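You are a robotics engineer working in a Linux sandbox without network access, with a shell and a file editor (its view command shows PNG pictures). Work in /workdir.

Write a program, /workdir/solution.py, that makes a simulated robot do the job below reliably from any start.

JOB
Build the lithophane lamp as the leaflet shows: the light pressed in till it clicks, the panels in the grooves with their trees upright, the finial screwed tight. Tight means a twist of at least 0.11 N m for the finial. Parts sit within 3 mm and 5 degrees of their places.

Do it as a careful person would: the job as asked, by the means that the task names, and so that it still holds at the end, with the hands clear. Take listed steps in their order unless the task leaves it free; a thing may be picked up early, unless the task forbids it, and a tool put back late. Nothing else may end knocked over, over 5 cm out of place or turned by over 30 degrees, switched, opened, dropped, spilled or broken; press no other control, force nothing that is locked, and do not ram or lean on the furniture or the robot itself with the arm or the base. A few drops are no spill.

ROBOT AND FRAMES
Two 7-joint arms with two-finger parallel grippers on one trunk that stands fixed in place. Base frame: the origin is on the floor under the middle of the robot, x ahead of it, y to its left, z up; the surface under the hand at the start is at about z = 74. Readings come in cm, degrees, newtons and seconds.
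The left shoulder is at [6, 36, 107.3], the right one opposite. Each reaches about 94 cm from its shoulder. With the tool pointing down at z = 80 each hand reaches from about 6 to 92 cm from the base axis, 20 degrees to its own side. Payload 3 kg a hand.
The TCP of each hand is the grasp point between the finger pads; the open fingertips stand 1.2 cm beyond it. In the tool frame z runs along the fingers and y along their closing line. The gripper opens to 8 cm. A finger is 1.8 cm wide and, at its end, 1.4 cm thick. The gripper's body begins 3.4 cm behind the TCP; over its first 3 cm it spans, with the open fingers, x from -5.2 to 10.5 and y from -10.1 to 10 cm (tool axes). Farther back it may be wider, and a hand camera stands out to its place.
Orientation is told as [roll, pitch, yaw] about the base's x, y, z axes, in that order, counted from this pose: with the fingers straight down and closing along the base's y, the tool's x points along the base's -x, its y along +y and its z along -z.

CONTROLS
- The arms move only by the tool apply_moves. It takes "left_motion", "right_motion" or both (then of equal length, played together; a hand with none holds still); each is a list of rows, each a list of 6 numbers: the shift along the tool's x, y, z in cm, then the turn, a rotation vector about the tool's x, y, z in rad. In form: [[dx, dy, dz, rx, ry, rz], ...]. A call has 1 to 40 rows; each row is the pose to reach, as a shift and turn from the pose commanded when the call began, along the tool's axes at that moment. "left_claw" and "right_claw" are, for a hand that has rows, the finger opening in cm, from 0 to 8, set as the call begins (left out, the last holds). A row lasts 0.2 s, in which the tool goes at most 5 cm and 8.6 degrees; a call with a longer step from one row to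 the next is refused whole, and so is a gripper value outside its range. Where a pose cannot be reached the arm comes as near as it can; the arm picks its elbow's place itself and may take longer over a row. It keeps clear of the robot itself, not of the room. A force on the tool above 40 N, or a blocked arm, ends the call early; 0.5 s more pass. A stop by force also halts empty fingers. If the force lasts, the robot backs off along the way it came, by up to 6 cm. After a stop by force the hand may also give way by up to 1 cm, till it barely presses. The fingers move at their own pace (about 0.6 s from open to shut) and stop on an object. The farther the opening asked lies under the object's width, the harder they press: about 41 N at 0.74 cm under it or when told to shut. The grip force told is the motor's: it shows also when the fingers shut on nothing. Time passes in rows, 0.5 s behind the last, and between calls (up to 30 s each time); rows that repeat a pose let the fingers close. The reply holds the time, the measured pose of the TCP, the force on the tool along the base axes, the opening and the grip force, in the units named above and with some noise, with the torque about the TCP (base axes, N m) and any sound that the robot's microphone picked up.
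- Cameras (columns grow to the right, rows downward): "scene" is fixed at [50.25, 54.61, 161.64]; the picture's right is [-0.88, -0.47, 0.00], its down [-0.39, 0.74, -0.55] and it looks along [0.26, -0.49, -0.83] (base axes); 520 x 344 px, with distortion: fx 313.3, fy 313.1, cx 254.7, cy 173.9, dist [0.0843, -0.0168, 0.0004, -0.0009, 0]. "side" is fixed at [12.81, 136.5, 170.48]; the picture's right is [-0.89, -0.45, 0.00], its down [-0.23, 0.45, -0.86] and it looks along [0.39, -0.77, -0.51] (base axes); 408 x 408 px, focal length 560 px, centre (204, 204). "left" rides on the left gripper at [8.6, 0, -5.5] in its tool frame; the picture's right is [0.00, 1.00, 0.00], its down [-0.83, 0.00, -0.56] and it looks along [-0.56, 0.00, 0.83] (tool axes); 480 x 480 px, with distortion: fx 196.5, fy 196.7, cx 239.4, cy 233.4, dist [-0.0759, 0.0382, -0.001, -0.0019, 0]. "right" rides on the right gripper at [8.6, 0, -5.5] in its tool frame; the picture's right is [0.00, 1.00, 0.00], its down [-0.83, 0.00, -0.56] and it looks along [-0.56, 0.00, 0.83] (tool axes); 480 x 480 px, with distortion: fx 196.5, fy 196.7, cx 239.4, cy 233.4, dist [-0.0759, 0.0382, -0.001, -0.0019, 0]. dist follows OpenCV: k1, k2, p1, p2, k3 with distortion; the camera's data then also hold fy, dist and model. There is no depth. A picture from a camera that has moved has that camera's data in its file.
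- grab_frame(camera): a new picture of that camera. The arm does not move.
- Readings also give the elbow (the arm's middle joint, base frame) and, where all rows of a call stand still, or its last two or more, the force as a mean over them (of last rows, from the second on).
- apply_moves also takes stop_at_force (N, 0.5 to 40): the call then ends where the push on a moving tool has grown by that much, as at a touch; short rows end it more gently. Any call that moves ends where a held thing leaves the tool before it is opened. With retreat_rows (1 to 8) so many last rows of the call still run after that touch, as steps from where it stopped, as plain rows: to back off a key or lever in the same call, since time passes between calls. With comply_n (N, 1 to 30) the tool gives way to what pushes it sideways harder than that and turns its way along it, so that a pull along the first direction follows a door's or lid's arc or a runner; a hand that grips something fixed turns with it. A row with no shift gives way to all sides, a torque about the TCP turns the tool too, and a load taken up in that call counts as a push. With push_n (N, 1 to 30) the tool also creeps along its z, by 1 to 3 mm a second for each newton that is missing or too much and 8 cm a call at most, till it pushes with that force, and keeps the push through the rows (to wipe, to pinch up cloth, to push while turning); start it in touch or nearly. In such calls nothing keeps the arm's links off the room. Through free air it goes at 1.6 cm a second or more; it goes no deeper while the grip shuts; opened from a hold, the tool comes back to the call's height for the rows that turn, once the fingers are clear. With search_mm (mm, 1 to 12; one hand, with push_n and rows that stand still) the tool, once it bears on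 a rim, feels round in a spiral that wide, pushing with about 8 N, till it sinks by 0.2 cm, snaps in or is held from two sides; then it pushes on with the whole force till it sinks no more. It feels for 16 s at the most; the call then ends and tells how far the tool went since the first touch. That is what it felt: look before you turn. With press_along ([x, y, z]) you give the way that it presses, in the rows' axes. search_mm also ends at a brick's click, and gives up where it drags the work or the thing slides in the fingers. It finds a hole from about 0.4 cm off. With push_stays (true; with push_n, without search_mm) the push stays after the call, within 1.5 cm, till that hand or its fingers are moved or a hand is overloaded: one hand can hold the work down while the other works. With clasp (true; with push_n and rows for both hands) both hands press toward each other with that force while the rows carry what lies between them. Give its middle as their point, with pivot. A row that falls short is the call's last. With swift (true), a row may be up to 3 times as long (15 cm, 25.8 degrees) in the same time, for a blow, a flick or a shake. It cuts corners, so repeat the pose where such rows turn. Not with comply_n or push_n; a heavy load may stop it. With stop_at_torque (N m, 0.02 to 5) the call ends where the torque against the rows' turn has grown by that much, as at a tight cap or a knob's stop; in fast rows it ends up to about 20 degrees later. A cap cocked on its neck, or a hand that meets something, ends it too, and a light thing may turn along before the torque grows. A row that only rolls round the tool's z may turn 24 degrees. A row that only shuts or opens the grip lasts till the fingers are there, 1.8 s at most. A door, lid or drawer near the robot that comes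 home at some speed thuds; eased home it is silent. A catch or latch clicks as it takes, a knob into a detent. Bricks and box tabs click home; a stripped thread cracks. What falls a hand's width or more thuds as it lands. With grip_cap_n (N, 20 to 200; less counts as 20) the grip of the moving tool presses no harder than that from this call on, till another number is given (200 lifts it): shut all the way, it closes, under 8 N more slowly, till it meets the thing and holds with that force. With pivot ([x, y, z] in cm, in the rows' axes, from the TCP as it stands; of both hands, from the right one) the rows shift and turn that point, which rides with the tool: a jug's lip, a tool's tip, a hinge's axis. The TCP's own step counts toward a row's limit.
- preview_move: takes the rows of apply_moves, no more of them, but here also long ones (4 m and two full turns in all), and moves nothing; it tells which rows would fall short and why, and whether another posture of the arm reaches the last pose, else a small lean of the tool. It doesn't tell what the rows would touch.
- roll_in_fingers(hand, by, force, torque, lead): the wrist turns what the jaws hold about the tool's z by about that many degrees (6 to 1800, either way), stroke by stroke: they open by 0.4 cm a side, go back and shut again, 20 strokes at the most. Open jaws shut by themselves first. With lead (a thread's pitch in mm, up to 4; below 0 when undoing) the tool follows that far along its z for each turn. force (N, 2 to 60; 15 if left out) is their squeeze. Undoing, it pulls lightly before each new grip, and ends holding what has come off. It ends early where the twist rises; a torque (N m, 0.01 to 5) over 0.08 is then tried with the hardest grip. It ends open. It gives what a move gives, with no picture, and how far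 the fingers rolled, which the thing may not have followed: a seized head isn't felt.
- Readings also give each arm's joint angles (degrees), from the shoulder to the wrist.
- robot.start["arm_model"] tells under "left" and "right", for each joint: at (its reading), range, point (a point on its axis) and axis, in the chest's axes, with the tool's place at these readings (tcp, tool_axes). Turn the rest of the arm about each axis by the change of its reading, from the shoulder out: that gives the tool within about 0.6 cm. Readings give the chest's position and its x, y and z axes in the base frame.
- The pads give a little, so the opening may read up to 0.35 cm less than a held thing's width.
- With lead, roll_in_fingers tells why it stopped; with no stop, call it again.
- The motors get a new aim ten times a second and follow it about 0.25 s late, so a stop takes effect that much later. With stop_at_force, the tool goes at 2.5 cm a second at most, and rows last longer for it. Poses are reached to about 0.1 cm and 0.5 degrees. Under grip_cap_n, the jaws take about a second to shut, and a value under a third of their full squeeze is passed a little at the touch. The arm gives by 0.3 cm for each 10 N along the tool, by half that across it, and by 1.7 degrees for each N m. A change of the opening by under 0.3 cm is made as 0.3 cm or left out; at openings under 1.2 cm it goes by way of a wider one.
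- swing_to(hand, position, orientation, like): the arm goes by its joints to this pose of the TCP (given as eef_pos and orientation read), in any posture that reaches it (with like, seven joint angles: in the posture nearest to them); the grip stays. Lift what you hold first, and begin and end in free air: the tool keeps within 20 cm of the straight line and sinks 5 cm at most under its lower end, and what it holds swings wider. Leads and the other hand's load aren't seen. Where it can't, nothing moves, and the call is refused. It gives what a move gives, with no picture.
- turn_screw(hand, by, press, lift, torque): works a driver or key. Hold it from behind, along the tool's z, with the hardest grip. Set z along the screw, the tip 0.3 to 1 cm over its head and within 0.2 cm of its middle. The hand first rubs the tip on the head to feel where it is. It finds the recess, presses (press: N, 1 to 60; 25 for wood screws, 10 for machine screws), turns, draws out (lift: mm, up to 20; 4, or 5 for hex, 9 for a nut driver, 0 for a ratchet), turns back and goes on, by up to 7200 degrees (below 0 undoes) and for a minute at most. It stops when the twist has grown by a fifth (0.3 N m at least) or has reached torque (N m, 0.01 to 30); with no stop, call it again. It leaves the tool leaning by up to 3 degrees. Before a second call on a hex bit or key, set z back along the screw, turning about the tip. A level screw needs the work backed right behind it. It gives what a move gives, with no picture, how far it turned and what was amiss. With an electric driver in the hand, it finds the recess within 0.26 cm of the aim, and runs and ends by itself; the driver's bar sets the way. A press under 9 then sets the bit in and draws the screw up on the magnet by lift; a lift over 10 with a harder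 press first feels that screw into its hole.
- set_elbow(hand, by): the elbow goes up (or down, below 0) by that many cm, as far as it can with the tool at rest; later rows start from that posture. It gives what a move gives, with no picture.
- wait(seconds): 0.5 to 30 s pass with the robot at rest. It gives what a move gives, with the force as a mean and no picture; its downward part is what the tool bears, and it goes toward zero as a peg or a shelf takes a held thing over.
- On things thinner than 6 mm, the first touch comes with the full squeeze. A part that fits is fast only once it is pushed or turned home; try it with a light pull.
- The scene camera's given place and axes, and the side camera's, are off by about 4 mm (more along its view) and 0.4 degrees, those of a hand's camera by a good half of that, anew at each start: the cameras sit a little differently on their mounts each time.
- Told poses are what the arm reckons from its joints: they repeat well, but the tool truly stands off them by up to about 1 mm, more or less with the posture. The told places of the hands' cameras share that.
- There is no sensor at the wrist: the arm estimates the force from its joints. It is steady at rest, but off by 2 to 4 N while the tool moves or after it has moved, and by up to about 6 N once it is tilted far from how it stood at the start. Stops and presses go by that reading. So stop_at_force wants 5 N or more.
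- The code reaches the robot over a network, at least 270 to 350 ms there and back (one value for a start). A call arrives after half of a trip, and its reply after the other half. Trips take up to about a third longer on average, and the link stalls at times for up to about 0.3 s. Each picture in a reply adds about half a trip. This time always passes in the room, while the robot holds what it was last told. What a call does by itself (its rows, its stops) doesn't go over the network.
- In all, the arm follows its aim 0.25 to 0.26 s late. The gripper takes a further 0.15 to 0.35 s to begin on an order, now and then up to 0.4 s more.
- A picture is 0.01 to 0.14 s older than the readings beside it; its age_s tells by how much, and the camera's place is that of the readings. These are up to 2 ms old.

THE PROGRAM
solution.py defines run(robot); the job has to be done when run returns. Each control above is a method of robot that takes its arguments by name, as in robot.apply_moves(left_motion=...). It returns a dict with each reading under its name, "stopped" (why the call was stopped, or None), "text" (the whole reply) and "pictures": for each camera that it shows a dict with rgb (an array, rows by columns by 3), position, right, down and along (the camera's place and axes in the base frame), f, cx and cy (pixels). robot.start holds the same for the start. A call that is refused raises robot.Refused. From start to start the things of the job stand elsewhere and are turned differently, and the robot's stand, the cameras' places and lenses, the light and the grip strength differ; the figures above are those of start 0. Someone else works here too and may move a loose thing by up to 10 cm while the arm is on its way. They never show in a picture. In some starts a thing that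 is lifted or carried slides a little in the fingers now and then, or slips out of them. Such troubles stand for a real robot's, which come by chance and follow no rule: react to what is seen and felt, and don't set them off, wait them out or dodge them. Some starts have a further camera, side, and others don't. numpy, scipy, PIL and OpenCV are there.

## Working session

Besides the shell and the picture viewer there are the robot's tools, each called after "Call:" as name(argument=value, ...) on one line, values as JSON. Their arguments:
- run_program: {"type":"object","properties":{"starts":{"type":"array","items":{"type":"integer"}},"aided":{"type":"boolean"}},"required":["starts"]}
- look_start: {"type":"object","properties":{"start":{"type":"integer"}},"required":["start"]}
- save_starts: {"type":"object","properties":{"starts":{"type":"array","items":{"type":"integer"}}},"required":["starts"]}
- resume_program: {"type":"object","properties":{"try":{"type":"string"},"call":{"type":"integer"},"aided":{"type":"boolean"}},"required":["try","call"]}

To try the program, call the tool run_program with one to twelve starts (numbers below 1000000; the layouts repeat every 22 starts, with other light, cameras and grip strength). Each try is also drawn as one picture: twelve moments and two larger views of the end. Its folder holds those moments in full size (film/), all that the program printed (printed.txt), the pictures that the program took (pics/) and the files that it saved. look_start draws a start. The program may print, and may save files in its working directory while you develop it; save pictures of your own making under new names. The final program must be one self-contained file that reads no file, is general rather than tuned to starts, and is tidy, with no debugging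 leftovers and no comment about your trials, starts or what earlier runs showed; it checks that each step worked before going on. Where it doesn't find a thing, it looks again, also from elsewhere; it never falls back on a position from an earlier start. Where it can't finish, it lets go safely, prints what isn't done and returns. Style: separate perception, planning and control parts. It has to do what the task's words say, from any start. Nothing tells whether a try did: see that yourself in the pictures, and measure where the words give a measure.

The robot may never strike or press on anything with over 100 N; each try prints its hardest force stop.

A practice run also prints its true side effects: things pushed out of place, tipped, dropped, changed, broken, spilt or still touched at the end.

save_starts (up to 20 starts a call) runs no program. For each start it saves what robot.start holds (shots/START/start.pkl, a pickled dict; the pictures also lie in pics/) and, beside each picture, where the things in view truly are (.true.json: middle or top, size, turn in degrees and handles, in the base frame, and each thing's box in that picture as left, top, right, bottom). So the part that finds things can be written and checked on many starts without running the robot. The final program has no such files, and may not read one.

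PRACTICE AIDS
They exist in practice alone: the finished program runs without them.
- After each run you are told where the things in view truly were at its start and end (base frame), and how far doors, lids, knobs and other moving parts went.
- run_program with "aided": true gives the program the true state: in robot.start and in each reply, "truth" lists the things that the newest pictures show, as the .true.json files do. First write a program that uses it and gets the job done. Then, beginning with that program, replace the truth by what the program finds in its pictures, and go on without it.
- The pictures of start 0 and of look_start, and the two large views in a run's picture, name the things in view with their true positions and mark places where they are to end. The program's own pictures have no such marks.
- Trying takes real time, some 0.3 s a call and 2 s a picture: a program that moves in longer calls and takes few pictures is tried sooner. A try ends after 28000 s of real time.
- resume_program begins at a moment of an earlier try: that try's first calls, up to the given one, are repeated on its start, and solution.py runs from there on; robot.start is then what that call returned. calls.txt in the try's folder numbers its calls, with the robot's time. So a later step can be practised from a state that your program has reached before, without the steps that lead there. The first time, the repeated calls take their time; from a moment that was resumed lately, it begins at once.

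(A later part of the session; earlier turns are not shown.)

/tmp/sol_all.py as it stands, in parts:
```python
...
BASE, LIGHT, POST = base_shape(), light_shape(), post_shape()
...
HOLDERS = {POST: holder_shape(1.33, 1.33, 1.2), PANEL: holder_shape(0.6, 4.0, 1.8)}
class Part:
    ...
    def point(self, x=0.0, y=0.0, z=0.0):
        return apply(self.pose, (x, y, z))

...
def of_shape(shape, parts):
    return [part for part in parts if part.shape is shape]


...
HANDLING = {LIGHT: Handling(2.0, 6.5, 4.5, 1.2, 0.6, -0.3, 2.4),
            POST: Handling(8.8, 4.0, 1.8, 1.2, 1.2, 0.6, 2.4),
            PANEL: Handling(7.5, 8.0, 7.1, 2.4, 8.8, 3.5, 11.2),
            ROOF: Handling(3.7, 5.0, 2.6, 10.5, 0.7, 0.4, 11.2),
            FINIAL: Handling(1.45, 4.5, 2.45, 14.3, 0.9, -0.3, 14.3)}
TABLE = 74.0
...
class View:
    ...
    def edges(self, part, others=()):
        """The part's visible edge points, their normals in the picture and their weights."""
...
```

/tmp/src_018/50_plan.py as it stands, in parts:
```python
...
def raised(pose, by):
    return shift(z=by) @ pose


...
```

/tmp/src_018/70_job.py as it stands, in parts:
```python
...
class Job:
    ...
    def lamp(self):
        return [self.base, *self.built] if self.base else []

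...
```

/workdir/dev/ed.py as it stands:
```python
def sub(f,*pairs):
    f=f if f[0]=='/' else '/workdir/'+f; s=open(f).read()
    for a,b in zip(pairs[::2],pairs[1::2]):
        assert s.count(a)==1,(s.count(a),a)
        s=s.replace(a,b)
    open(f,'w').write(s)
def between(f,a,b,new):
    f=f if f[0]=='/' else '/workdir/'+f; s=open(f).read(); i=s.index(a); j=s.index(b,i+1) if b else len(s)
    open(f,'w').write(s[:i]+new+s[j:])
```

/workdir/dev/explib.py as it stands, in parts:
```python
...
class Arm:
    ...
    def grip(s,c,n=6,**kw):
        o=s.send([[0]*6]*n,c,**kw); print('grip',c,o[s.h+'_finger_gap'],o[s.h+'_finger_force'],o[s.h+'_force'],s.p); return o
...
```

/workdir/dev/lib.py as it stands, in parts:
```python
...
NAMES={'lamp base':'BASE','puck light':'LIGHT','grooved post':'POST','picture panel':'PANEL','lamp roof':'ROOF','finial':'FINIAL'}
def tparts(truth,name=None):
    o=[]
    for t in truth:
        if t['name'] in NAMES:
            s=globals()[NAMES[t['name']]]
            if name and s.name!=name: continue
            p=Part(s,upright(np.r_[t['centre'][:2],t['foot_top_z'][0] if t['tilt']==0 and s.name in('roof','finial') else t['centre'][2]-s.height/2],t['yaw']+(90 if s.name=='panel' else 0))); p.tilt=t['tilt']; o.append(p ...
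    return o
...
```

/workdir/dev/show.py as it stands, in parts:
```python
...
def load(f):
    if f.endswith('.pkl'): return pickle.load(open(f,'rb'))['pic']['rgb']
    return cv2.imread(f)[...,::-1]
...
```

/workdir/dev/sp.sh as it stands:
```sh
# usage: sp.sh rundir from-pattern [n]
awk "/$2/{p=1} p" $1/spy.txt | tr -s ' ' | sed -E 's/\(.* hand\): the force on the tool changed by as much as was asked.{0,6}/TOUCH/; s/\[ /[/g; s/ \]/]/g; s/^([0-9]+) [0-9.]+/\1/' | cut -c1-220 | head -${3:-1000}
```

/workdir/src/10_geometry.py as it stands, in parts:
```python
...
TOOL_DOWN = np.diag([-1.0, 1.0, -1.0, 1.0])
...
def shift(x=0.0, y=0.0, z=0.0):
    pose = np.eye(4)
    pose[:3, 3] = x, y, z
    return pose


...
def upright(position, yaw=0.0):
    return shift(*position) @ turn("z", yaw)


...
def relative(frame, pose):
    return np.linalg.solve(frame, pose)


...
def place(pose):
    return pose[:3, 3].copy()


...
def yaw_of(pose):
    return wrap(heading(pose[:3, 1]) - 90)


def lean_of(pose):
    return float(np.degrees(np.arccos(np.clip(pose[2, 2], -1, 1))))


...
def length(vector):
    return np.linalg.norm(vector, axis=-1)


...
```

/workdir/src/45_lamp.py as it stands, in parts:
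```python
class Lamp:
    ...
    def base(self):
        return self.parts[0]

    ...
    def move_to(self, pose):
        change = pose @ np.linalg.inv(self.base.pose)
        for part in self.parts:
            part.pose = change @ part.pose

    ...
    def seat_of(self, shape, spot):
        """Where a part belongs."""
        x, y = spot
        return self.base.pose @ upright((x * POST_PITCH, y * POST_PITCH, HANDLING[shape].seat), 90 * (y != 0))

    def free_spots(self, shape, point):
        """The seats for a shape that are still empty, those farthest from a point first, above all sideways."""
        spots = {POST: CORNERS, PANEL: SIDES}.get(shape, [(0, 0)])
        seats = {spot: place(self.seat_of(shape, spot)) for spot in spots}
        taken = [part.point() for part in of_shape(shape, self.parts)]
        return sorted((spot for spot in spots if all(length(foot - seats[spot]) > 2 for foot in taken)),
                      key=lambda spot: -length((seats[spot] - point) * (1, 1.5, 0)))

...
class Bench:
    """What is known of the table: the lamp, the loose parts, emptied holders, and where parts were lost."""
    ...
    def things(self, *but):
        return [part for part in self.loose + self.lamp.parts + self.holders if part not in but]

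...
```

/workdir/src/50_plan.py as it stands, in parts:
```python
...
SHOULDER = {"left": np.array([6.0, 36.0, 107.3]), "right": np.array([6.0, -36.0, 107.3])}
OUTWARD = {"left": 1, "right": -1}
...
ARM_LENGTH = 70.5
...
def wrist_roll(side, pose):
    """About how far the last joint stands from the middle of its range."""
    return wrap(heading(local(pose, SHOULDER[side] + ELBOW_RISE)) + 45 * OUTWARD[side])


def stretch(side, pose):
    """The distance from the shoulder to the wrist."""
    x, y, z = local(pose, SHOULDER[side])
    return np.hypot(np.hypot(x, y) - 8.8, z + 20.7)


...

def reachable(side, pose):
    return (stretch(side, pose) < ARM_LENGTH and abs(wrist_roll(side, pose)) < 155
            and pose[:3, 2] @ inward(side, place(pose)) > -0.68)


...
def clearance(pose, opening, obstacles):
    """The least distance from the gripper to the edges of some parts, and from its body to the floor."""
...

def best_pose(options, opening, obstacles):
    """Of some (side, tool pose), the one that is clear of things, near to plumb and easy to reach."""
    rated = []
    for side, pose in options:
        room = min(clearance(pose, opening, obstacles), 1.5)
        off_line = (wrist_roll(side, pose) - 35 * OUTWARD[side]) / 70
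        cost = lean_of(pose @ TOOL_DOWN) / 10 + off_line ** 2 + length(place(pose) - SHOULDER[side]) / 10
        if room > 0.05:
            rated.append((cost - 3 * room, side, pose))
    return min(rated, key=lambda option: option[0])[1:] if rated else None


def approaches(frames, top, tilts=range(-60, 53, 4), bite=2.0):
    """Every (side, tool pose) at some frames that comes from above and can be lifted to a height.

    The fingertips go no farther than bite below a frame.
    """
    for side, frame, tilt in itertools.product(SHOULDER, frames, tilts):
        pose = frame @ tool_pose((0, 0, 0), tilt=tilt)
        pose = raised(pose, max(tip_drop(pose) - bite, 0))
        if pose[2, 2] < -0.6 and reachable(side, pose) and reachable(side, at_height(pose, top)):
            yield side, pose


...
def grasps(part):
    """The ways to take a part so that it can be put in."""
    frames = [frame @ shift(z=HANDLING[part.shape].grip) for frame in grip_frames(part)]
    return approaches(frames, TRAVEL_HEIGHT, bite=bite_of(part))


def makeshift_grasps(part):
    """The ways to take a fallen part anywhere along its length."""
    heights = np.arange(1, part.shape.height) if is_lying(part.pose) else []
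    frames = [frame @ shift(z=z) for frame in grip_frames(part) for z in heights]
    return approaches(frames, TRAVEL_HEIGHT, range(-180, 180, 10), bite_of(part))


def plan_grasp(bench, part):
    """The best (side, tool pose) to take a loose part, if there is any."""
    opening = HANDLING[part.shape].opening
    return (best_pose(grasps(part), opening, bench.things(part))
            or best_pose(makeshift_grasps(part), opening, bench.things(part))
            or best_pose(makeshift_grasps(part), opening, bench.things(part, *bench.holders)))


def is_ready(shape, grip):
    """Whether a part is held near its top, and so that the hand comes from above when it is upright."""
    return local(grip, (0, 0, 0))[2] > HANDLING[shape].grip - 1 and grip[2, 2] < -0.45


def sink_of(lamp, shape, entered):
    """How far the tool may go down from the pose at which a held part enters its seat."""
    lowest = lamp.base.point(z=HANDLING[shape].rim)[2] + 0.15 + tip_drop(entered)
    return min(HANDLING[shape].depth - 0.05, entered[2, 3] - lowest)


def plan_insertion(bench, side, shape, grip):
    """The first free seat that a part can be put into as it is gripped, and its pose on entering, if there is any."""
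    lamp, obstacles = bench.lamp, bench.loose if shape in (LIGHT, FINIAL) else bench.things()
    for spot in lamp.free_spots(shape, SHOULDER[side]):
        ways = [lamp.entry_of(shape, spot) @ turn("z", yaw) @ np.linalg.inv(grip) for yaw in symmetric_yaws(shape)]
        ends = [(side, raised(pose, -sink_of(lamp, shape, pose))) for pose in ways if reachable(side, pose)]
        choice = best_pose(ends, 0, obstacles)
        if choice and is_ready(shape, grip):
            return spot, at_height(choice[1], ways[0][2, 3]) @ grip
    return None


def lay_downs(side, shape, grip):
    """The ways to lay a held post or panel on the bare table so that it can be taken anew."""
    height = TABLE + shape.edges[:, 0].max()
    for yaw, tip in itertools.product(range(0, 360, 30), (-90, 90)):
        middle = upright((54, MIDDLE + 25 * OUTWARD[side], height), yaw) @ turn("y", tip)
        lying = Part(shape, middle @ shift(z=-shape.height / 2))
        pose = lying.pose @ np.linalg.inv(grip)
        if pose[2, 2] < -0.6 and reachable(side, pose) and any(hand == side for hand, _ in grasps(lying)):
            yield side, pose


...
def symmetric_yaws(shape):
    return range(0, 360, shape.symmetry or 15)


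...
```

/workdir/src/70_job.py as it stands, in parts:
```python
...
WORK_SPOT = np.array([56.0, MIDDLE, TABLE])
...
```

Call:
run_program(starts=[18,19,20,21,1,5,22,24], aided=true)

```text
start 18: the program ran to its end; ended at 1017 s after 356 calls; force stops 0; side effects: none; picture: runs/031_start18/film.png
truly, at the start (base frame, cm): lamp base middle [80.0, 6.1, 75.2], turned -103.0 degrees; grooved post middle [76.9, -21.1, 79.6], turned -89.0 degrees; picture panel middle [74.2, -10.7, 78.6], turned -89.0 degrees; grooved post middle [85.3, -20.9, 79.6], turned -89.0 degrees; picture panel middle [78.6, -10.6, 78.6], turned -89.0 degrees; grooved post middle [77.1, -29.1, 79.6], turned -89.0 degrees; picture panel middle [83.0, -10.5, 78.6], turned -89.0 degrees; grooved post middle [85.5, -28.9, 79.6], turned -89.0 degrees; picture panel middle [87.4, -10.4, 78.6], turned -89.0 degrees; lamp roof middle [81.3, 43.3, 76.9], turned -92.0 degrees; puck light middle [85.3, 28.2, 75.6], turned -92.0 degrees; finial middle [76.3, 28.5, 76.1], turned -92.0 degrees; lamp panel board middle [81.0, -19.0, 75.2], turned -89.0 degrees; orange t-shirt middle [81.1, -47.2, 77.6], its own corners (two of the hem, then the upper outer ends) [[81.6, -55.1, 74.5], [80.7, -47.9, 74.5], [90.9, -42.2, 74.5], [73.4, -52.6, 74.5]], the middle of its top edge [83.4, -38.8, 74.9], 21% lying open; laundry bin middle [82.0, -47.5, 78.2], turned 0.0 degrees
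truly, at the end (base frame, cm): lamp base middle [56.0, 3.9, 75.2], turned -102.0 degrees; grooved post middle [60.7, 7.0, 80.2], turned -13.0 degrees; picture panel middle [56.8, 7.8, 80.4], turned -12.0 degrees; grooved post middle [59.0, -0.8, 80.2], turned -103.0 degrees; picture panel middle [59.9, 3.1, 80.4], turned -103.0 degrees; grooved post middle [52.9, 8.7, 80.2], turned -13.0 degrees; picture panel middle [52.1, 4.8, 80.4], turned -103.0 degrees; grooved post middle [51.2, 0.9, 80.2], turned -13.0 degrees; picture panel middle [55.1, 0.0, 80.4], turned -12.0 degrees; lamp roof middle [56.0, 3.9, 86.8], turned -103.0 degrees; puck light middle [56.0, 3.9, 76.2], turned -104.0 degrees; finial middle [56.0, 3.9, 89.9], turned -139.0 degrees; lamp roof board middle [81.1, 37.3, 74.3], turned -92.0 degrees; orange t-shirt middle [81.1, -47.2, 77.6], its own corners (two of the hem, then the upper outer ends) [[81.6, -55.1, 74.5], [80.7, -47.9, 74.5], [90.9, -42.2, 74.5], [73.4, -52.6, 74.5]], the middle of its top edge [83.4, -38.8, 74.9], 21% lying open; lamp panel board middle [81.0, -18.9, 75.2], turned -89.0 degrees; laundry bin middle [82.0, -47.5, 78.2], turned 0.0 degrees
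put the panels in: the part slipped out of the fingers
start the finial on its stud: the finial is not where it was
The lamp is built.

start 19: the program ran to its end; ended at 922 s after 328 calls; force stops 0; side effects: none; picture: runs/031_start19/film.png
truly, at the start (base frame, cm): lamp base middle [78.4, 12.2, 75.2], turned -79.0 degrees; grooved post middle [73.9, -16.7, 79.6], turned -96.0 degrees; picture panel middle [72.6, -6.0, 78.6], turned -96.0 degrees; grooved post middle [82.3, -17.6, 79.6], turned -96.0 degrees; picture panel middle [77.0, -6.5, 78.6], turned -96.0 degrees; grooved post middle [73.1, -24.7, 79.6], turned -96.0 degrees; picture panel middle [81.4, -6.9, 78.6], turned -96.0 degrees; grooved post middle [81.5, -25.5, 79.6], turned -96.0 degrees; picture panel middle [85.7, -7.4, 78.6], turned -96.0 degrees; lamp roof middle [80.3, 43.4, 76.9], turned -94.0 degrees; puck light middle [83.6, 28.1, 75.6], turned -94.0 degrees; finial middle [74.7, 28.8, 76.1], turned -94.0 degrees; lamp roof board middle [79.8, 37.4, 74.3], turned -94.0 degrees
truly, at the end (base frame, cm): lamp base middle [56.1, 4.0, 75.2], turned -92.0 degrees; grooved post middle [52.3, 8.1, 80.2], turned -3.0 degrees; picture panel middle [56.3, 8.0, 80.4], turned -3.0 degrees; grooved post middle [51.9, 0.1, 80.2], turned -3.0 degrees; picture panel middle [60.1, 3.8, 80.4], turned -93.0 degrees; grooved post middle [60.3, 7.8, 80.2], turned -3.0 degrees; picture panel middle [52.1, 4.2, 80.4], turned -93.0 degrees; grooved post middle [59.9, -0.2, 80.2], turned -93.0 degrees; picture panel middle [55.9, 0.0, 80.4], turned -3.0 degrees; lamp roof middle [56.1, 4.0, 86.8], turned -93.0 degrees; puck light middle [56.1, 4.0, 76.2], turned -127.0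 degrees; finial middle [56.1, 4.0, 89.9], turned -122.0 degrees; lamp roof board middle [79.8, 37.4, 74.3], turned -94.0 degrees; orange t-shirt middle [81.1, -47.2, 77.6], its own corners (two of the hem, then the upper outer ends) [[81.6, -55.1, 74.5], [80.7, -47.9, 74.5], [90.9, -42.2, 74.5], [73.4, -52.6, 74.5]], the middle of its top edge [83.4, -38.8, 74.9], 21% lying open; lamp panel board middle [78.3, -15.2, 75.2], turned -96.0 degrees; laundry bin middle [82.0, -47.5, 78.2], turned 0.0 degrees
The lamp is built.

start 20: the program ran to its end; ended at 1121 s after 385 calls; force stops 0; side effects: none; picture: runs/031_start20/film.png
truly, at the start (base frame, cm): lamp base middle [79.0, 12.1, 75.2], turned -83.0 degrees; grooved post middle [75.0, -20.7, 79.6], turned -93.0 degrees; picture panel middle [73.1, -10.1, 78.6], turned -93.0 degrees; grooved post middle [83.3, -21.1, 79.6], turned -93.0 degrees; picture panel middle [77.5, -10.3, 78.6], turned -93.0 degrees; grooved post middle [74.6, -28.7, 79.6], turned -93.0 degrees; picture panel middle [81.9, -10.5, 78.6], turned -93.0 degrees; grooved post middle [82.9, -29.1, 79.6], turned -93.0 degrees; picture panel middle [86.3, -10.8, 78.6], turned -93.0 degrees; lamp roof middle [83.4, 42.5, 76.9], turned -94.0 degrees; puck light middle [86.9, 27.2, 75.6], turned -94.0 degrees; finial middle [77.9, 27.9, 76.1], turned -94.0 degrees; lamp panel board middle [79.2, -18.9, 75.2], turned -93.0 degrees; orange t-shirt middle [81.1, -47.2, 77.6], its own corners (two of the hem, then the upper outer ends) [[81.6, -55.1, 74.5], [80.7, -47.9, 74.5], [90.9, -42.2, 74.5], [73.4, -52.6, 74.5]], the middle of its top edge [83.4, -38.8, 74.9], 21% lying open; laundry bin middle [82.0, -47.5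, 78.2], turned 0.0 degrees; lamp roof board middle [83.0, 36.5, 74.3], turned -94.0 degrees
truly, at the end (base frame, cm): lamp base middle [55.9, 3.9, 75.2], turned -86.0 degrees; grooved post middle [51.7, 7.6, 80.2], turned 3.0 degrees; picture panel middle [55.7, 7.9, 80.4], turned 3.0 degrees; grooved post middle [60.2, 0.1, 80.2], turned -87.0 degrees; picture panel middle [60.0, 4.1, 80.4], turned -87.0 degrees; grooved post middle [59.7, 8.1, 80.2], turned 3.0 degrees; picture panel middle [52.0, 3.7, 80.4], turned -87.0 degrees; grooved post middle [52.2, -0.4, 80.2], turned 3.0 degrees; picture panel middle [56.2, -0.1, 80.4], turned 3.0 degrees; lamp roof middle [55.9, 3.8, 86.8], turned -87.0 degrees; puck light middle [55.9, 3.9, 76.2], turned -49.0 degrees; finial middle [55.9, 3.8, 89.9], turned -117.0 degrees; lamp panel board middle [79.2, -19.0, 75.2], turned -93.0 degrees; orange t-shirt middle [81.1, -47.2, 77.6], its own corners (two of the hem, then the upper outer ends) [[81.6, -55.1, 74.5], [80.7, -47.9, 74.5], [90.9, -42.2, 74.5], [73.4, -52.6, 74.5]], the middle of its top edge [83.4, -38.8, 74.9], 21% lying open; lamp roof board middle [83.0, 36.5, 74.3], turned -94.0 degrees; laundry bin middle [82.0, -47.5, 78.2], turned 0.0 degrees
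put the light in: the light is not where it was
put the posts in: the part slipped out of the fingers
put the posts in: no hand can get at the post
put the posts in: the part slipped out of the fingers
The lamp is built.

start 21: the program ran to its end; ended at 338 s after 133 calls; force stops 0; side effects: none; picture: runs/031_start21/film.png
truly, at the start (base frame, cm): lamp base middle [81.0, 9.5, 75.2], turned -89.0 degrees; grooved post middle [73.9, -17.2, 79.6], turned -96.0 degrees; picture panel middle [72.6, -6.5, 78.6], turned -96.0 degrees; grooved post middle [82.3, -18.0, 79.6], turned -96.0 degrees; picture panel middle [77.0, -6.9, 78.6], turned -96.0 degrees; grooved post middle [73.1, -25.1, 79.6], turned -96.0 degrees; picture panel middle [81.4, -7.4, 78.6], turned -96.0 degrees; grooved post middle [81.5, -26.0, 79.6], turned -96.0 degrees; picture panel middle [85.7, -7.8, 78.6], turned -96.0 degrees; lamp roof middle [76.8, 41.8, 76.9], turned -80.0 degrees; puck light middle [83.8, 27.8, 75.6], turned -80.0 degrees; finial middle [74.9, 26.3, 76.1], turned -80.0 degrees; lamp panel board middle [78.3, -15.6, 75.2], turned -96.0 degrees; orange t-shirt middle [81.1, -47.2, 77.6], its own corners (two of the hem, then the upper outer ends) [[81.5, -55.1, 74.5], [80.7, -47.9, 74.5], [90.9, -42.3, 74.5], [73.4, -52.7, 74.5]], the middle of its top edge [83.3, -38.8, 74.9], 21% lying open; lamp roof board middle [77.8, 35.9, 74.3], turned -80.0 degrees; laundry bin middle [82.0, -47.5, 78.2], turned 0.0 degrees
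truly, at the end (base frame, cm): lamp base middle [81.0, 9.5, 75.2], turned -89.0 degrees; grooved post middle [73.9, -17.2, 79.6], turned -96.0 degrees; picture panel middle [72.6, -6.5, 78.6], turned -96.0 degrees; grooved post middle [82.3, -18.0, 79.6], turned -96.0 degrees; picture panel middle [77.0, -6.9, 78.6], turned -96.0 degrees; grooved post middle [73.1, -25.1, 79.6], turned -96.0 degrees; picture panel middle [81.4, -7.4, 78.6], turned -96.0 degrees; grooved post middle [81.5, -26.0, 79.6], turned -96.0 degrees; picture panel middle [85.7, -7.8, 78.6], turned -96.0 degrees; lamp roof middle [76.8, 41.8, 76.9], turned -80.0 degrees; puck light middle [84.0, 32.7, 75.6], turned -76.0 degrees; finial middle [74.9, 26.3, 76.1], turned -80.0 degrees; lamp roof board middle [77.8, 35.9, 74.3], turned -80.0 degrees; lamp panel board middle [78.3, -15.6, 75.2], turned -96.0 degrees; orange t-shirt middle [81.1, -47.2, 77.6], its own corners (two of the hem, then the upper outer ends) [[81.5, -55.1, 74.5], [80.7, -47.9, 74.5], [90.9, -42.3, 74.5], [73.4, -52.7, 74.5]], the middle of its top edge [83.3, -38.8, 74.9], 21% lying open; laundry bin middle [82.0, -47.5, 78.2], turned 0.0 degrees
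put the light in: the light has to be gripped anew
put the light in: the light is not where it was
put the light in: the light has to be gripped anew
put the light in: the light has to be gripped anew
put the light in: the light has to be gripped anew
put the light in: the light has to be gripped anew
put the light in: the light has to be gripped anew
put the light in: the light has to be gripped anew
Not done: put the light in; press the light till it clicks; bring the base within reach; measure the base with the other hand; put the posts in; put the panels in; put the roof on; start the finial on its stud; screw the finial tight

start 1: the program ran to its end; ended at 936 s after 329 calls; force stops 0; side effects: none; picture: runs/031_start1/film.png
truly, at the start (base frame, cm): lamp base middle [79.8, 11.3, 75.2], turned -72.0 degrees; grooved post middle [75.0, -16.4, 79.6], turned -94.0 degrees; picture panel middle [73.3, -5.8, 78.6], turned -94.0 degrees; grooved post middle [83.4, -17.0, 79.6], turned -94.0 degrees; picture panel middle [77.7, -6.1, 78.6], turned -94.0 degrees; grooved post middle [74.5, -24.4, 79.6], turned -94.0 degrees; picture panel middle [82.1, -6.4, 78.6], turned -94.0 degrees; grooved post middle [82.9, -25.0, 79.6], turned -94.0 degrees; picture panel middle [86.5, -6.7, 78.6], turned -94.0 degrees; lamp roof middle [78.4, 42.9, 76.9], turned -84.0 degrees; puck light middle [84.4, 28.4, 75.6], turned -84.0 degrees; finial middle [75.5, 27.5, 76.1], turned -84.0 degrees; lamp panel board middle [79.4, -14.7, 75.2], turned -94.0 degrees; lamp roof board middle [79.0, 36.9, 74.3], turned -84.0 degrees; orange t-shirt middle [81.1, -47.2, 77.6], its own corners (two of the hem, then the upper outer ends) [[81.5, -55.1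, 74.5], [80.7, -47.9, 74.5], [90.9, -42.3, 74.5], [73.4, -52.7, 74.5]], the middle of its top edge [83.3, -38.8, 74.9], 21% lying open; laundry bin middle [82.0, -47.5, 78.2], turned 0.0 degrees
truly, at the end (base frame, cm): lamp base middle [56.0, 3.7, 75.2], turned -97.0 degrees; grooved post middle [52.5, 8.2, 80.2], turned -7.0 degrees; picture panel middle [56.5, 7.7, 80.4], turned -7.0 degrees; grooved post middle [51.5, 0.2, 80.2], turned -8.0 degrees; picture panel middle [60.0, 3.2, 80.4], turned -97.0 degrees; grooved post middle [60.4, 7.2, 80.2], turned -7.0 degrees; picture panel middle [52.0, 4.2, 80.4], turned -97.0 degrees; grooved post middle [59.5, -0.7, 80.2], turned -98.0 degrees; picture panel middle [55.5, -0.2, 80.4], turned -7.0 degrees; lamp roof middle [56.0, 3.7, 86.8], turned -97.0 degrees; puck light middle [56.0, 3.7, 76.2], turned -120.0 degrees; finial middle [56.0, 3.7, 89.9], turned -121.0 degrees; lamp roof board middle [79.0, 36.9, 74.3], turned -84.0 degrees; orange t-shirt middle [81.1, -47.2, 77.6], its own corners (two of the hem, then the upper outer ends) [[81.5, -55.1, 74.5], [80.7, -47.9, 74.5], [90.9, -42.3, 74.5], [73.4, -52.7, 74.5]], the middle of its top edge [83.3, -38.8, 74.9], 21% lying open; lamp panel board middle [79.3, -14.7, 75.2], turned -94.0 degrees; laundry bin middle [82.0, -47.5, 78.2], turned 0.0 degrees
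The lamp is built.

start 5: the program ran to its end; ended at 954 s after 328 calls; force stops 0; side effects: none; picture: runs/031_start5/film.png
truly, at the start (base frame, cm): lamp base middle [78.0, 6.9, 75.2], turned -93.0 degrees; grooved post middle [76.5, -19.6, 79.6], turned -83.0 degrees; picture panel middle [72.8, -9.4, 78.6], turned -83.0 degrees; grooved post middle [84.9, -18.5, 79.6], turned -83.0 degrees; picture panel middle [77.2, -8.9, 78.6], turned -83.0 degrees; grooved post middle [77.5, -27.5, 79.6], turned -83.0 degrees; picture panel middle [81.5, -8.3, 78.6], turned -83.0 degrees; grooved post middle [85.9, -26.4, 79.6], turned -83.0 degrees; picture panel middle [85.9, -7.8, 78.6], turned -83.0 degrees; lamp roof middle [75.8, 41.6, 76.9], turned -76.0 degrees; puck light middle [83.8, 28.1, 75.6], turned -76.0 degrees; finial middle [75.0, 26.0, 76.1], turned -76.0 degrees; lamp roof board middle [77.2, 35.8, 74.3], turned -76.0 degrees; lamp panel board middle [80.4, -17.0, 75.2], turned -83.0 degrees; orange t-shirt middle [81.1, -47.2, 77.6], its own corners (two of the hem, then the upper outer ends) [[81.5, -55.1, 74.5], [80.7, -47.9, 74.5], [90.9, -42.3, 74.5], [73.4, -52.7, 74.5]], the middle of its top edge [83.3, -38.8, 74.9], 21% lying open; laundry bin middle [82.0, -47.5, 78.2], turned 0.0 degrees
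truly, at the end (base frame, cm): lamp base middle [55.9, 4.0, 75.2], turned -89.0 degrees; grooved post middle [59.9, 8.0, 80.2], turned 0.0 degrees; picture panel middle [55.9, 8.0, 80.4], turned 0.0 degrees; grooved post middle [59.9, 0.0, 80.2], turned -90.0 degrees; picture panel middle [59.9, 4.0, 80.4], turned -90.0 degrees; grooved post middle [51.9, 7.9, 80.2], turned 0.0 degrees; picture panel middle [51.9, 4.0, 80.4], turned -90.0 degrees; grooved post middle [51.9, -0.1, 80.2], turned 0.0 degrees; picture panel middle [55.9, 0.0, 80.4], turned 0.0 degrees; lamp roof middle [55.9, 4.0, 86.8], turned -90.0 degrees; puck light middle [55.9, 4.0, 76.2], turned -105.0 degrees; finial middle [55.9, 4.0, 89.9], turned -120.0 degrees; lamp roof board middle [77.2, 35.8, 74.3], turned -76.0 degrees; orange t-shirt middle [81.1, -47.2, 77.6], its own corners (two of the hem, then the upper outer ends) [[81.5, -55.1, 74.5], [80.7, -47.9, 74.5], [90.9, -42.3, 74.5], [73.4, -52.7, 74.5]], the middle of its top edge [83.3, -38.8, 74.9], 21% lying open; lamp panel board middle [80.4, -17.0, 75.2], turned -83.0 degrees; laundry bin middle [82.0, -47.5, 78.2], turned 0.0 degrees
The lamp is built.

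start 22: the program ran to its end; ended at 339 s after 133 calls; force stops 0; side effects: none; picture: runs/031_start22/film.png
truly, at the start (base frame, cm): lamp base middle [81.0, 8.7, 75.2], turned -65.0 degrees; grooved post middle [73.7, -18.4, 79.6], turned -99.0 degrees; picture panel middle [73.1, -7.6, 78.6], turned -99.0 degrees; grooved post middle [82.0, -19.7, 79.6], turned -99.0 degrees; picture panel middle [77.4, -8.3, 78.6], turned -99.0 degrees; grooved post middle [72.5, -26.2, 79.6], turned -99.0 degrees; picture panel middle [81.7, -9.0, 78.6], turned -99.0 degrees; grooved post middle [80.7, -27.6, 79.6], turned -99.0 degrees; picture panel middle [86.1, -9.7, 78.6], turned -99.0 degrees; lamp roof middle [78.1, 41.2, 76.9], turned -86.0 degrees; puck light middle [83.6, 26.5, 75.6], turned -86.0 degrees; finial middle [74.6, 25.9, 76.1], turned -86.0 degrees; lamp panel board middle [78.2, -17.1, 75.2], turned -99.0 degrees; lamp roof board middle [78.5, 35.2, 74.3], turned -86.0 degrees; orange t-shirt middle [81.1, -47.2, 77.6], its own corners (two of the hem, then the upper outer ends) [[81.6, -55.1, 74.5], [80.7, -47.9, 74.5], [90.9, -42.2, 74.5], [73.4, -52.6, 74.5]], the middle of its top edge [83.4, -38.8, 74.9], 21% lying open; laundry bin middle [82.0, -47.5, 78.2], turned 0.0 degrees
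truly, at the end (base frame, cm): lamp base middle [81.0, 8.7, 75.2], turned -65.0 degrees; grooved post middle [73.7, -18.4, 79.6], turned -99.0 degrees; picture panel middle [73.1, -7.6, 78.6], turned -99.0 degrees; grooved post middle [82.0, -19.7, 79.6], turned -99.0 degrees; picture panel middle [77.4, -8.3, 78.6], turned -99.0 degrees; grooved post middle [72.5, -26.2, 79.6], turned -99.0 degrees; picture panel middle [81.7, -9.0, 78.6], turned -99.0 degrees; grooved post middle [80.7, -27.6, 79.6], turned -99.0 degrees; picture panel middle [86.1, -9.7, 78.6], turned -99.0 degrees; lamp roof middle [78.1, 41.2, 76.9], turned -86.0 degrees; puck light middle [83.6, 26.0, 75.6], turned -83.0 degrees; finial middle [74.6, 25.9, 76.1], turned -86.0 degrees; lamp roof board middle [78.5, 35.2, 74.3], turned -86.0 degrees; lamp panel board middle [78.2, -17.1, 75.2], turned -99.0 degrees; orange t-shirt middle [81.1, -47.2, 77.6], its own corners (two of the hem, then the upper outer ends) [[81.6, -55.1, 74.5], [80.7, -47.9, 74.5], [90.9, -42.2, 74.5], [73.4, -52.6, 74.5]], the middle of its top edge [83.4, -38.8, 74.9], 21% lying open; laundry bin middle [82.0, -47.5, 78.2], turned 0.0 degrees
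put the light in: the light has to be gripped anew
put the light in: the light has to be gripped anew
put the light in: the light has to be gripped anew
put the light in: the light has to be gripped anew
put the light in: the light has to be gripped anew
put the light in: the light has to be gripped anew
put the light in: the light has to be gripped anew
put the light in: the light has to be gripped anew
Not done: put the light in; press the light till it clicks; bring the base within reach; measure the base with the other hand; put the posts in; put the panels in; put the roof on; start the finial on its stud; screw the finial tight

start 24: the program ran to its end; ended at 921 s after 327 calls; force stops 0; side effects: none; picture: runs/031_start24/film.png
truly, at the start (base frame, cm): lamp base middle [79.5, 7.3, 75.2], turned -103.0 degrees; grooved post middle [73.7, -19.0, 79.6], turned -98.0 degrees; picture panel middle [72.8, -8.2, 78.6], turned -98.0 degrees; grooved post middle [82.0, -20.1, 79.6], turned -98.0 degrees; picture panel middle [77.1, -8.8, 78.6], turned -98.0 degrees; grooved post middle [72.6, -26.9, 79.6], turned -98.0 degrees; picture panel middle [81.5, -9.4, 78.6], turned -98.0 degrees; grooved post middle [80.9, -28.0, 79.6], turned -98.0 degrees; picture panel middle [85.9, -10.0, 78.6], turned -98.0 degrees; lamp roof middle [79.7, 41.3, 76.9], turned -80.0 degrees; puck light middle [86.7, 27.3, 75.6], turned -80.0 degrees; finial middle [77.8, 25.8, 76.1], turned -80.0 degrees; lamp panel board middle [78.2, -17.6, 75.2], turned -98.0 degrees; lamp roof board middle [80.7, 35.4, 74.3], turned -80.0 degrees; orange t-shirt middle [81.1, -47.2, 77.6], its own corners (two of the hem, then the upper outer ends) [[81.5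, -55.1, 74.5], [80.7, -47.9, 74.5], [90.9, -42.3, 74.5], [73.4, -52.7, 74.5]], the middle of its top edge [83.3, -38.8, 74.9], 21% lying open; laundry bin middle [82.0, -47.5, 78.2], turned 0.0 degrees
truly, at the end (base frame, cm): lamp base middle [56.0, 4.3, 75.2], turned -114.0 degrees; grooved post middle [54.0, 9.6, 80.2], turned -25.0 degrees; picture panel middle [57.6, 7.9, 80.4], turned -24.0 degrees; grooved post middle [50.7, 2.2, 80.2], turned -25.0 degrees; picture panel middle [59.6, 2.6, 80.4], turned -114.0 degrees; grooved post middle [61.3, 6.3, 80.2], turned -25.0 degrees; picture panel middle [52.4, 5.9, 80.4], turned -115.0 degrees; grooved post middle [58.0, -1.0, 80.2], turned -115.0 degrees; picture panel middle [54.3, 0.6, 80.4], turned -24.0 degrees; lamp roof middle [56.0, 4.3, 86.9], turned -115.0 degrees; puck light middle [56.0, 4.3, 76.2], turned -104.0 degrees; finial middle [56.0, 4.3, 89.9], turned -135.0 degrees; lamp roof board middle [80.7, 35.4, 74.3], turned -80.0 degrees; lamp panel board middle [78.1, -17.6, 75.2], turned -98.0 degrees; orange t-shirt middle [81.1, -47.2, 77.6], its own corners (two of the hem, then the upper outer ends) [[81.5, -55.1, 74.5], [80.7, -47.9, 74.5], [90.9, -42.3, 74.5], [73.4, -52.7, 74.5]], the middle of its top edge [83.3, -38.8, 74.9], 21% lying open; laundry bin middle [82.0, -47.5, 78.2], turned 0.0 degrees
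The lamp is built.
```

```bash
cd /workdir; python dev/summ.py runs/031_*
```

```text
031_start1 sunk -0.0 1.1 1.1 1.1 1.1 6.4 6.1 5.9 5.8 0.6 0.1 | chk .34 .03 .05 .03 .01 .04 .08 .08 .02 .03 .07 | twist 0.2 | click 1.55 | rolls 4 | touch 1 reach 0 thud 0
      true: post4 0.12/1/0 panel4 0.12/0/0 roof1 0.05/0/0 light1 0.00/0/0 finial1 0.03/0/0
031_start18 sunk -0.0 1.1 1.1 1.2 1.1 6.2 6.1 6.1 5.9 0.6 0.1 | chk .28 .02 .04 .05 .10 .06 .07 .01 .04 .03 .07 | twist 0.3 | click 1.3 | rolls 4 | touch 2 reach 0 thud 0
      225 539.3 ## trouble put the panels in the part slipped out of the fingers
      302 747.8 ## trouble start the finial on its stud the finial is not where it was
      true: post4 0.16/1/0 panel4 0.08/1/0 roof1 0.05/1/0 light1 0.00/0/0 finial1 0.03/0/0
031_start19 sunk -0.0 1.2 1.2 1.1 1.2 6.0 6.1 6.0 5.9 0.6 0.1 | chk .23 .04 .04 .01 .02 .02 .05 .04 .04 .03 .06 | twist 0.15 | click 1.3 | rolls 4 | touch 1 reach 0 thud 0
      true: post4 0.14/1/0 panel4 0.08/1/0 roof1 0.05/1/0 light1 0.00/0/0 finial1 0.03/0/0
031_start20 sunk -0.1 1.2 1.2 1.1 1.2 6.1 6.2 6.4 6.0 0.6 0.1 | chk .27 .05 .05 .03 .05 .09 .03 .06 .03 .04 .06 | twist 0.17 | click 1.3 | rolls 4 | touch 1 reach 0 thud 0
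      33 89.7 ## trouble put the light in the light is not where it was
      154 373.6 ## trouble put the posts in the part slipped out of the fingers
      185 467.5 ## trouble put the posts in no hand can get at the post
      202 534.1 ## trouble put the posts in the part slipped out of the fingers
      true: post4 0.14/1/0 panel4 0.16/1/0 roof1 0.11/1/0 light1 0.00/0/0 finial1 0.10/0/0
031_start21 sunk  | chk  | twist | click | rolls 0 | touch 1 reach 0 thud 0
      41 114.3 ## trouble put the light in the light has to be gripped anew
      46 124.2 ## trouble put the light in the light is not where it was
      67 177.1 ## trouble put the light in the light has to be gripped anew
      80 208.4 ## trouble put the light in the light has to be gripped anew
      93 239.2 ## trouble put the light in the light has to be gripped anew
      106 270.8 ## trouble put the light in the light has to be gripped anew
      119 302.4 ## trouble put the light in the light has to be gripped anew
      132 333.3 ## trouble put the light in the light has to be gripped anew
      true: post4 31.46/7/0 panel4 13.45/7/0 roof1 30.02/9/0 light1 19.11/0/0 finial1 18.92/0/0
031_start22 sunk  | chk  | twist | click | rolls 0 | touch 0 reach 0 thud 0
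      41 115.8 ## trouble put the light in the light has to be gripped anew
      54 146.7 ## trouble put the light in the light has to be gripped anew
      67 177.9 ## trouble put the light in the light has to be gripped anew
      80 208.4 ## trouble put the light in the light has to be gripped anew
      93 240.0 ## trouble put the light in the light has to be gripped anew
      106 271.2 ## trouble put the light in the light has to be gripped anew
      119 302.5 ## trouble put the light in the light has to be gripped anew
      132 333.9 ## trouble put the light in the light has to be gripped anew
      true: post4 30.97/34/0 panel4 14.92/34/0 roof1 29.29/21/0 light1 11.95/0/0 finial1 19.87/0/0
031_start24 sunk -0.2 1.1 1.2 1.2 1.2 6.1 6.0 6.1 5.8 0.6 0.1 | chk .15 .05 .02 .03 .01 .09 .04 .03 .03 .06 .06 | twist 0.18 | click 1.05 | rolls 4 | touch 2 reach 0 thud 0
      true: post4 0.07/1/0 panel4 0.11/1/0 roof1 0.05/1/0 light1 0.00/0/0 finial1 0.03/0/0
031_start5 sunk 0.1 1.1 1.2 1.3 1.3 6.4 6.0 5.9 5.7 0.6 0.1 | chk .29 .06 .05 .06 .03 .08 .08 .03 .02 .02 .04 | twist 0.16 | click 1.55 | rolls 4 | touch 1 reach 0 thud 0
      true: post4 0.14/1/0 panel4 0.09/1/0 roof1 0.05/1/0 light1 0.00/0/0 finial1 0.03/0/0
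```

```bash
cd /workdir && python - <<'E'
exec(open('dev/ed.py').read())
between('src/50_plan.py','def best_pose(','def approaches(','''def best_pose(options, opening, obstacles, suits=None):
    """Of some (side, tool pose) that suit, the one that is clear of things, near to plumb and easy to reach."""
    rated = []
    for side, pose in options:
        room = min(clearance(pose, opening, obstacles), 1.5)
        off_line = (wrist_roll(side, pose) - 35 * OUTWARD[side]) / 70
        cost = lean_of(pose @ TOOL_DOWN) / 10 + off_line ** 2 + length(place(pose) - SHOULDER[side]) / 10
        if room > 0.05:
            rated.append((cost - 3 * room, (side, pose)))
    return next(filter(suits, (option for _, option in sorted(rated, key=lambda rating: rating[0]))), None)


''')
between('src/50_plan.py','def plan_grasp(','def is_ready(','')
sub('src/50_plan.py','def lay_downs(','''def plan_grasp(bench, part):
    """The best (side, tool pose) to take a loose part, if it can be so that it goes in without a new grip."""
    def goes_in(option):
        return plan_insertion(bench, option[0], part.shape, relative(option[1], part.pose), reserve=1)

    opening, obstacles = HANDLING[part.shape].opening, bench.things(part)
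    return (best_pose(grasps(part), opening, obstacles, goes_in)
            or best_pose(makeshift_grasps(part), opening, obstacles)
            or best_pose(makeshift_grasps(part), opening, bench.things(part, *bench.holders))
            or best_pose(grasps(part), opening, obstacles))


def lay_downs(''','def plan_insertion(bench, side, shape, grip):','def plan_insertion(bench, side, shape, grip, reserve=0):',
'''        ends = [(side, raised(pose, -sink_of(lamp, shape, pose))) for pose in ways if reachable(side, pose)]
''','''        ends = [(side, raised(pose, -sink_of(lamp, shape, pose))) for pose in ways if reachable(side, pose, reserve)]
''','''def reachable(side, pose):
    return (stretch(side, pose) < ARM_LENGTH and abs(wrist_roll(side, pose)) < 155
''','''def reachable(side, pose, reserve=0):
    return (stretch(side, pose) < ARM_LENGTH - reserve and abs(wrist_roll(side, pose)) < 155
''')
E
cat > dev/plan_all.py <<'E'
exec(open('/workdir/dev/lib.py').read())
import json,time
rng=np.random.default_rng(int(sys.argv[1])); J=float(sys.argv[2])
for s in range(22):
    T={}
    for f in glob.glob(f'/workdir/shots/{s}/pics/*.true.json'):
        t=json.load(open(f)); t=t if isinstance(t,list) else t['things']
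        for x in t:
            if x['name'] in NAMES: T[(x['name'],*x['centre'])]=x
    P=tparts(list(T.values())); B=Bench()
    for p in P:
        if p.shape not in HOLDERS:
            for _ in range(50):
                q=shift(*rng.uniform(-J,J,2))@p.pose; r=lambda a:length(a.shape.edges[:,:2]).max()*.85
                if all(length((place(q)-o.point())[:2])>r(p)+r(o) for o in P if o is not p) and q[0,3]<90: p.pose=q; break
    B.lamp.parts=of_shape(BASE,P); B.loose=sorted([p for p in P if p.shape is not BASE],key=lambda p:p.point()[0]); o='%d %s'%(s,B.lamp.base.point()[:2].round()); t0=time.time()
    for sh in HANDLING:
        for p in of_shape(sh,B.loose):
            c=plan_grasp(B,p); B.loose.remove(p)
            pl=c and plan_insertion(B,c[0],sh,relative(c[1],p.pose))
            o+=' %s%s%d/%d'%(sh.name[:2],c[0][0].upper(),lean_of(c[1]@TOOL_DOWN)+.5,yaw_of(c[1])) if c else ' NOGRASP-%s%s'%(sh.name,p.point()[:2].round())
            if c and not pl: o+='NOINS'
            p.pose=B.lamp.seat_of(sh,pl[0] if pl else B.lamp.free_spots(sh,p.point())[0]); B.lamp.parts.append(p)
        if sh is LIGHT:
            for h,op in((3.2,0),(2.4,6)):
                c=best_pose(approaches([upright(p.point(z=h),y) for y in symmetric_yaws(LIGHT)],TABLE+8),op,B.loose); o+=' [%s%d/%d]'%(c[0][0],lean_of(c[1]@TOOL_DOWN)+.5,yaw_of(c[1])) if c else ' NOCLICK'
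            B.lamp.move_to(upright(WORK_SPOT))
    print(o,'%ds'%(time.time()-t0),flush=True)
E
(python dev/plan_all.py 1 7 > /tmp/j.txt &); python dev/plan_all.py 0 0; sleep 45; grep NO /tmp/j.txt | sed -E 's/ p[oa]R[^ ]*//g'; wc -l /tmp/j.txt
```

```text
0 [81.  9.] liL8/-11 [l4/-30] [l4/-30] poR0/-9 poR0/-9 poR0/-9 poR0/-9 paR0/-9 paR0/-9 paR8/-9 paR20/-9 roL0/4 fiL0/-11 1s
1 [80. 11.] liL4/-9 [l0/-30] [l0/-30] poR0/-4 poR0/-4 poR0/-4 poR4/-4 paR0/-4 paR0/-4 paR12/-4 paR24/-4 roL0/6 fiL0/-24 1s
2 [80.  7.] liL8/-5 [l4/-30] [l4/-30] poR0/-8 poR0/-8 poR0/-8 poR0/-8 paR0/-8 paR0/-8 paR8/-8 paR20/-8 roL0/10 fiL0/-20 1s
3 [79.  9.] liL4/-10 [l0/-30] [l0/-30] poR0/4 poR0/4 poR8/4 poR4/4 paR0/4 paR0/4 paR8/4 paR24/4 roL0/-10 fiL0/-10 1s
4 [79. 11.] liL4/-21 [l0/-30] [l0/-30] poR0/0 poR0/0 poR4/0 poR8/0 paR0/0 paR0/0 paR12/0 paR28/0 roL0/-6 fiL0/-21 1s
5 [78.  7.] liL0/-16 [l0/-45] [l0/-45] poR0/7 poR0/7 poR8/7 poR8/7 paR0/7 paR0/7 paR8/7 paR20/7 roL0/14 fiL0/-16 2s
6 [80. 12.] liL8/-13 [l0/-30] [l0/-30] poR0/0 poR0/0 poR0/0 poR4/0 paR0/0 paR0/0 paR8/0 paR20/0 roL0/2 fiL0/-13 1s
7 [79.  9.] liL12/-8 [l0/-45] [l0/-45] poR0/-6 poR0/-6 poR0/-6 poR0/-6 paR0/-6 paR0/-6 paR8/-6 paR20/-6 roL0/7 fiL0/-23 1s
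8 [79. 11.] liL8/-19 [l0/-30] [l0/-30] poR0/1 poR0/1 poR8/1 poR4/1 paR0/1 paR0/1 paR8/1 paR20/1 roL0/-4 fiL0/-19 1s
9 [82. 11.] liL8/-17 [l4/-30] [l4/-30] poR0/-3 poR0/-3 poR4/-3 poR8/-3 paR0/-3 paR0/-3 paR12/-3 paR28/-3 roL0/-2 fiL0/-17 2s
10 [80. 12.] liL16/-14 [l0/-30] [l0/-30] poR0/-4 poR0/-4 poR0/-4 poR4/-4 paR0/-4 paR0/-4 paR8/-4 paR20/-4 roL0/1 fiL0/-14 1s
11 [81. 11.] liL4/-15 [l4/-30] [l4/-30] poR0/3 poR0/3 poR8/3 poR4/3 paR0/3 paR0/3 paR8/3 paR24/3 roL0/0 fiL0/-15 1s
12 [79. 11.] liL4/-22 [l0/-30] [l0/-30] poR0/-5 poR0/-5 poR0/-5 poR4/-5 paR0/-5 paR0/-5 paR12/-5 paR24/-5 roL0/8 fiL0/-22 2s
13 [78. 12.] liL0/-19 [l0/-30] [l0/-30] poR0/-5 poR0/-5 poR0/-5 poR8/-5 paR0/-5 paR0/-5 paR12/-5 paR28/-5 roL0/-4 fiL0/-19 2s
14 [80. 13.] liL12/-15 [l0/-30] [l0/-30] poR0/-10 poR0/-10 poR0/-10 poR0/-10 paR0/-10 paR0/-10 paR8/-10 paR20/-10 roL0/0 fiL0/-15 2s
15 [82. 12.] liL8/-8 [l4/-30] [l4/-30] poR0/-6 poR0/-6 poR0/-6 poR4/-6 paR0/-6 paR0/-6 paR12/-6 paR24/-6 roL0/7 fiL0/-23 2s
16 [79. 10.] liL12/-14 [l0/-30] [l0/-30] poR0/0 poR0/0 poR4/0 poR0/0 paR0/0 paR0/0 paR8/0 paR20/0 roL0/1 fiL0/-14 2s
17 [81.  9.] liL8/-13 [l4/-30] [l4/-30] poR0/0 poR0/0 poR4/0 poR0/0 paR0/0 paR0/0 paR8/0 paR20/0 roL0/2 fiL0/-13 1s
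18 [80.  6.] liL8/-17 [l4/-30] [l4/-30] poR0/1 poR0/1 poR8/1 poR4/1 paR0/1 paR0/1 paR8/1 paR24/1 roL0/-2 fiL0/-17 1s
19 [78. 12.] liL0/-19 [l0/-30] [l0/-30] poR0/-6 poR0/-6 poR0/-6 poR0/-6 paR0/-6 paR0/-6 paR8/-6 paR20/-6 roL0/-4 fiL0/-19 2s
20 [79. 12.] liL12/-19 [l0/-30] [l0/-30] poR0/-3 poR0/-3 poR0/-3 poR4/-3 paR0/-3 paR0/-3 paR8/-3 paR20/-3 roL0/-4 fiL0/-19 2s
21 [81. 10.] liL8/-20 [l4/-30] [l4/-30] poR0/-6 poR0/-6 poR0/-6 poR0/-6 paR0/-6 paR0/-6 paR8/-6 paR20/-6 roL0/10 fiL0/-20 2s
22 /tmp/j.txt
```

```bash
cd /workdir && sh dev/sp.sh runs/031_start20 "^15[0-9] " 90 | grep "##\|!" | grep -v aim | cut -c1-130 | head -24;  sh dev/sp.sh runs/031_start18 "^22[0-9] " 30 | grep "##\|!" | cut -c1-130 | head -6; sh dev/sp.sh runs/031_start18 "## roll True" 12 | cut -c1-130
```

```text
150 ## measure post [82.94 -29.17 79.59] s0.33 err [0.04 -0.07 -0.01] yaw 0.2 lean 0.1/0
154 ! [82.95, -29.15, 86.44] [0.4, -2.1, 0.3] 5 (right hand): the held thing left the tool; the commanded pose is now the 
154 ## trouble put the posts in the part slipped out of the fingers
164 ## found post [82.46 -35.11 74.69] s0.17 err [-0.44 -5.91 -4.91] yaw 2.7 lean 90.1/0
168 ## measure post [83.3 -21.19 79.66] s0.34 err [-0. -0.09 0.06] yaw 0.2 lean 0.1/0
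179 ## sunk 1.107
185 ## check post [60.14 -0.15 80.19] s0.27 err [0.04 -0.05 -0.01] yaw 0.8 lean 0.0/0 0.03
185 ## trouble put the posts in no hand can get at the post
194 ## found post [82.95 -29.16 79.61] s0.30 err [0.05 0.04 0.01] yaw 0.8 lean 0.3/0
198 ## measure post [82.95 -29.21 79.58] s0.34 err [0.05 -0.01 -0.02] yaw 0.1 lean 0.1/0
202 ! [82.94, -29.23, 86.36] [-0.2, 0.0, 0.6] 5 (right hand): the held thing left the tool; the commanded pose is now the 
202 ## trouble put the posts in the part slipped out of the fingers
212 ## found post [82.9 -29.16 79.61] s0.25 err [-0. -0.06 0.01] yaw 0.3 lean 0.1/0
216 ## measure post [82.86 -29.15 79.63] s0.34 err [-0.04 -0.05 0.03] yaw 0.7 lean 0.1/0
227 ## sunk 1.152
233 ## check post [52.09 -0.25 80.2] s0.28 err [-0.01 -0.05 -0.] yaw 0.7 lean 0.1/0 0.052
237 ## measure panel [73.07 -10.17 78.58] s0.33 err [-0.03 -0.07 -0.02] yaw 0.3 lean 0.1/0
249 ## sunk 6.083
254 ## check panel [56.04 7.83 80.35] s0.22 err [0.04 -0.07 -0.05] yaw -0.5 lean 0.2/0 0.093
258 ## measure panel [77.46 -10.4 78.59] s0.30 err [-0.04 -0.1 -0.01] yaw 0.3 lean 0.0/0
270 ## sunk 6.164
275 ## check panel [60.09 3.87 80.35] s0.22 err [-0.01 -0.03 -0.05] yaw -0.1 lean 0.2/0 0.029
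279 ## measure panel [81.83 -10.62 78.62] s0.30 err [-0.07 -0.02 0.02] yaw 0.2 lean 0.1/0
291 ## sunk 6.376
221 ## measure panel [83.04 -10.5 78.56] s0.30 err [0.04 -0. -0.04] yaw 0.7 lean 0.1/0
225 ! [83.04, -10.56, 84.92] [-0.4, -0.2, 1.6] 5 (right hand): the held thing left the tool; the commanded pose is now the 
225 ## trouble put the panels in the part slipped out of the fingers
234 ## found panel [83.08 -10.42 78.61] s0.24 err [0.08 -0.02 0.01] yaw 0.6 lean 0.3/0
238 ## measure panel [83.08 -10.41 78.57] s0.28 err [0.08 -0.01 -0.03] yaw 0.6 lean 0.1/0
247 ## aim panel [52.09 3.92 89.13] s0.00 err [-0.01 0.02 -0.47] yaw 0.2 lean 0.0/0
343 ## roll True 0.113
350 lamp [55.83 3.97 75.22] s0.24 err [-0.17 0.07 0.02] yaw -1.0 lean 0.1/0
350 finial [55.83 3.99 89.94] s0.31 err [-0.17 0.09 0.04] yaw 0.0 lean 0.3/0
350 ## twist 0.3
350 inspect
355 lamp [55.9 3.91 75.22] s0.28 err [-0.1 0.01 0.02] yaw -0.8 lean 0.2/0
355 ## check finial [55.85 3.93 89.91] s0.33 err [-0.15 0.03 0.01] yaw 0.0 lean 0.1/0 0.07
```

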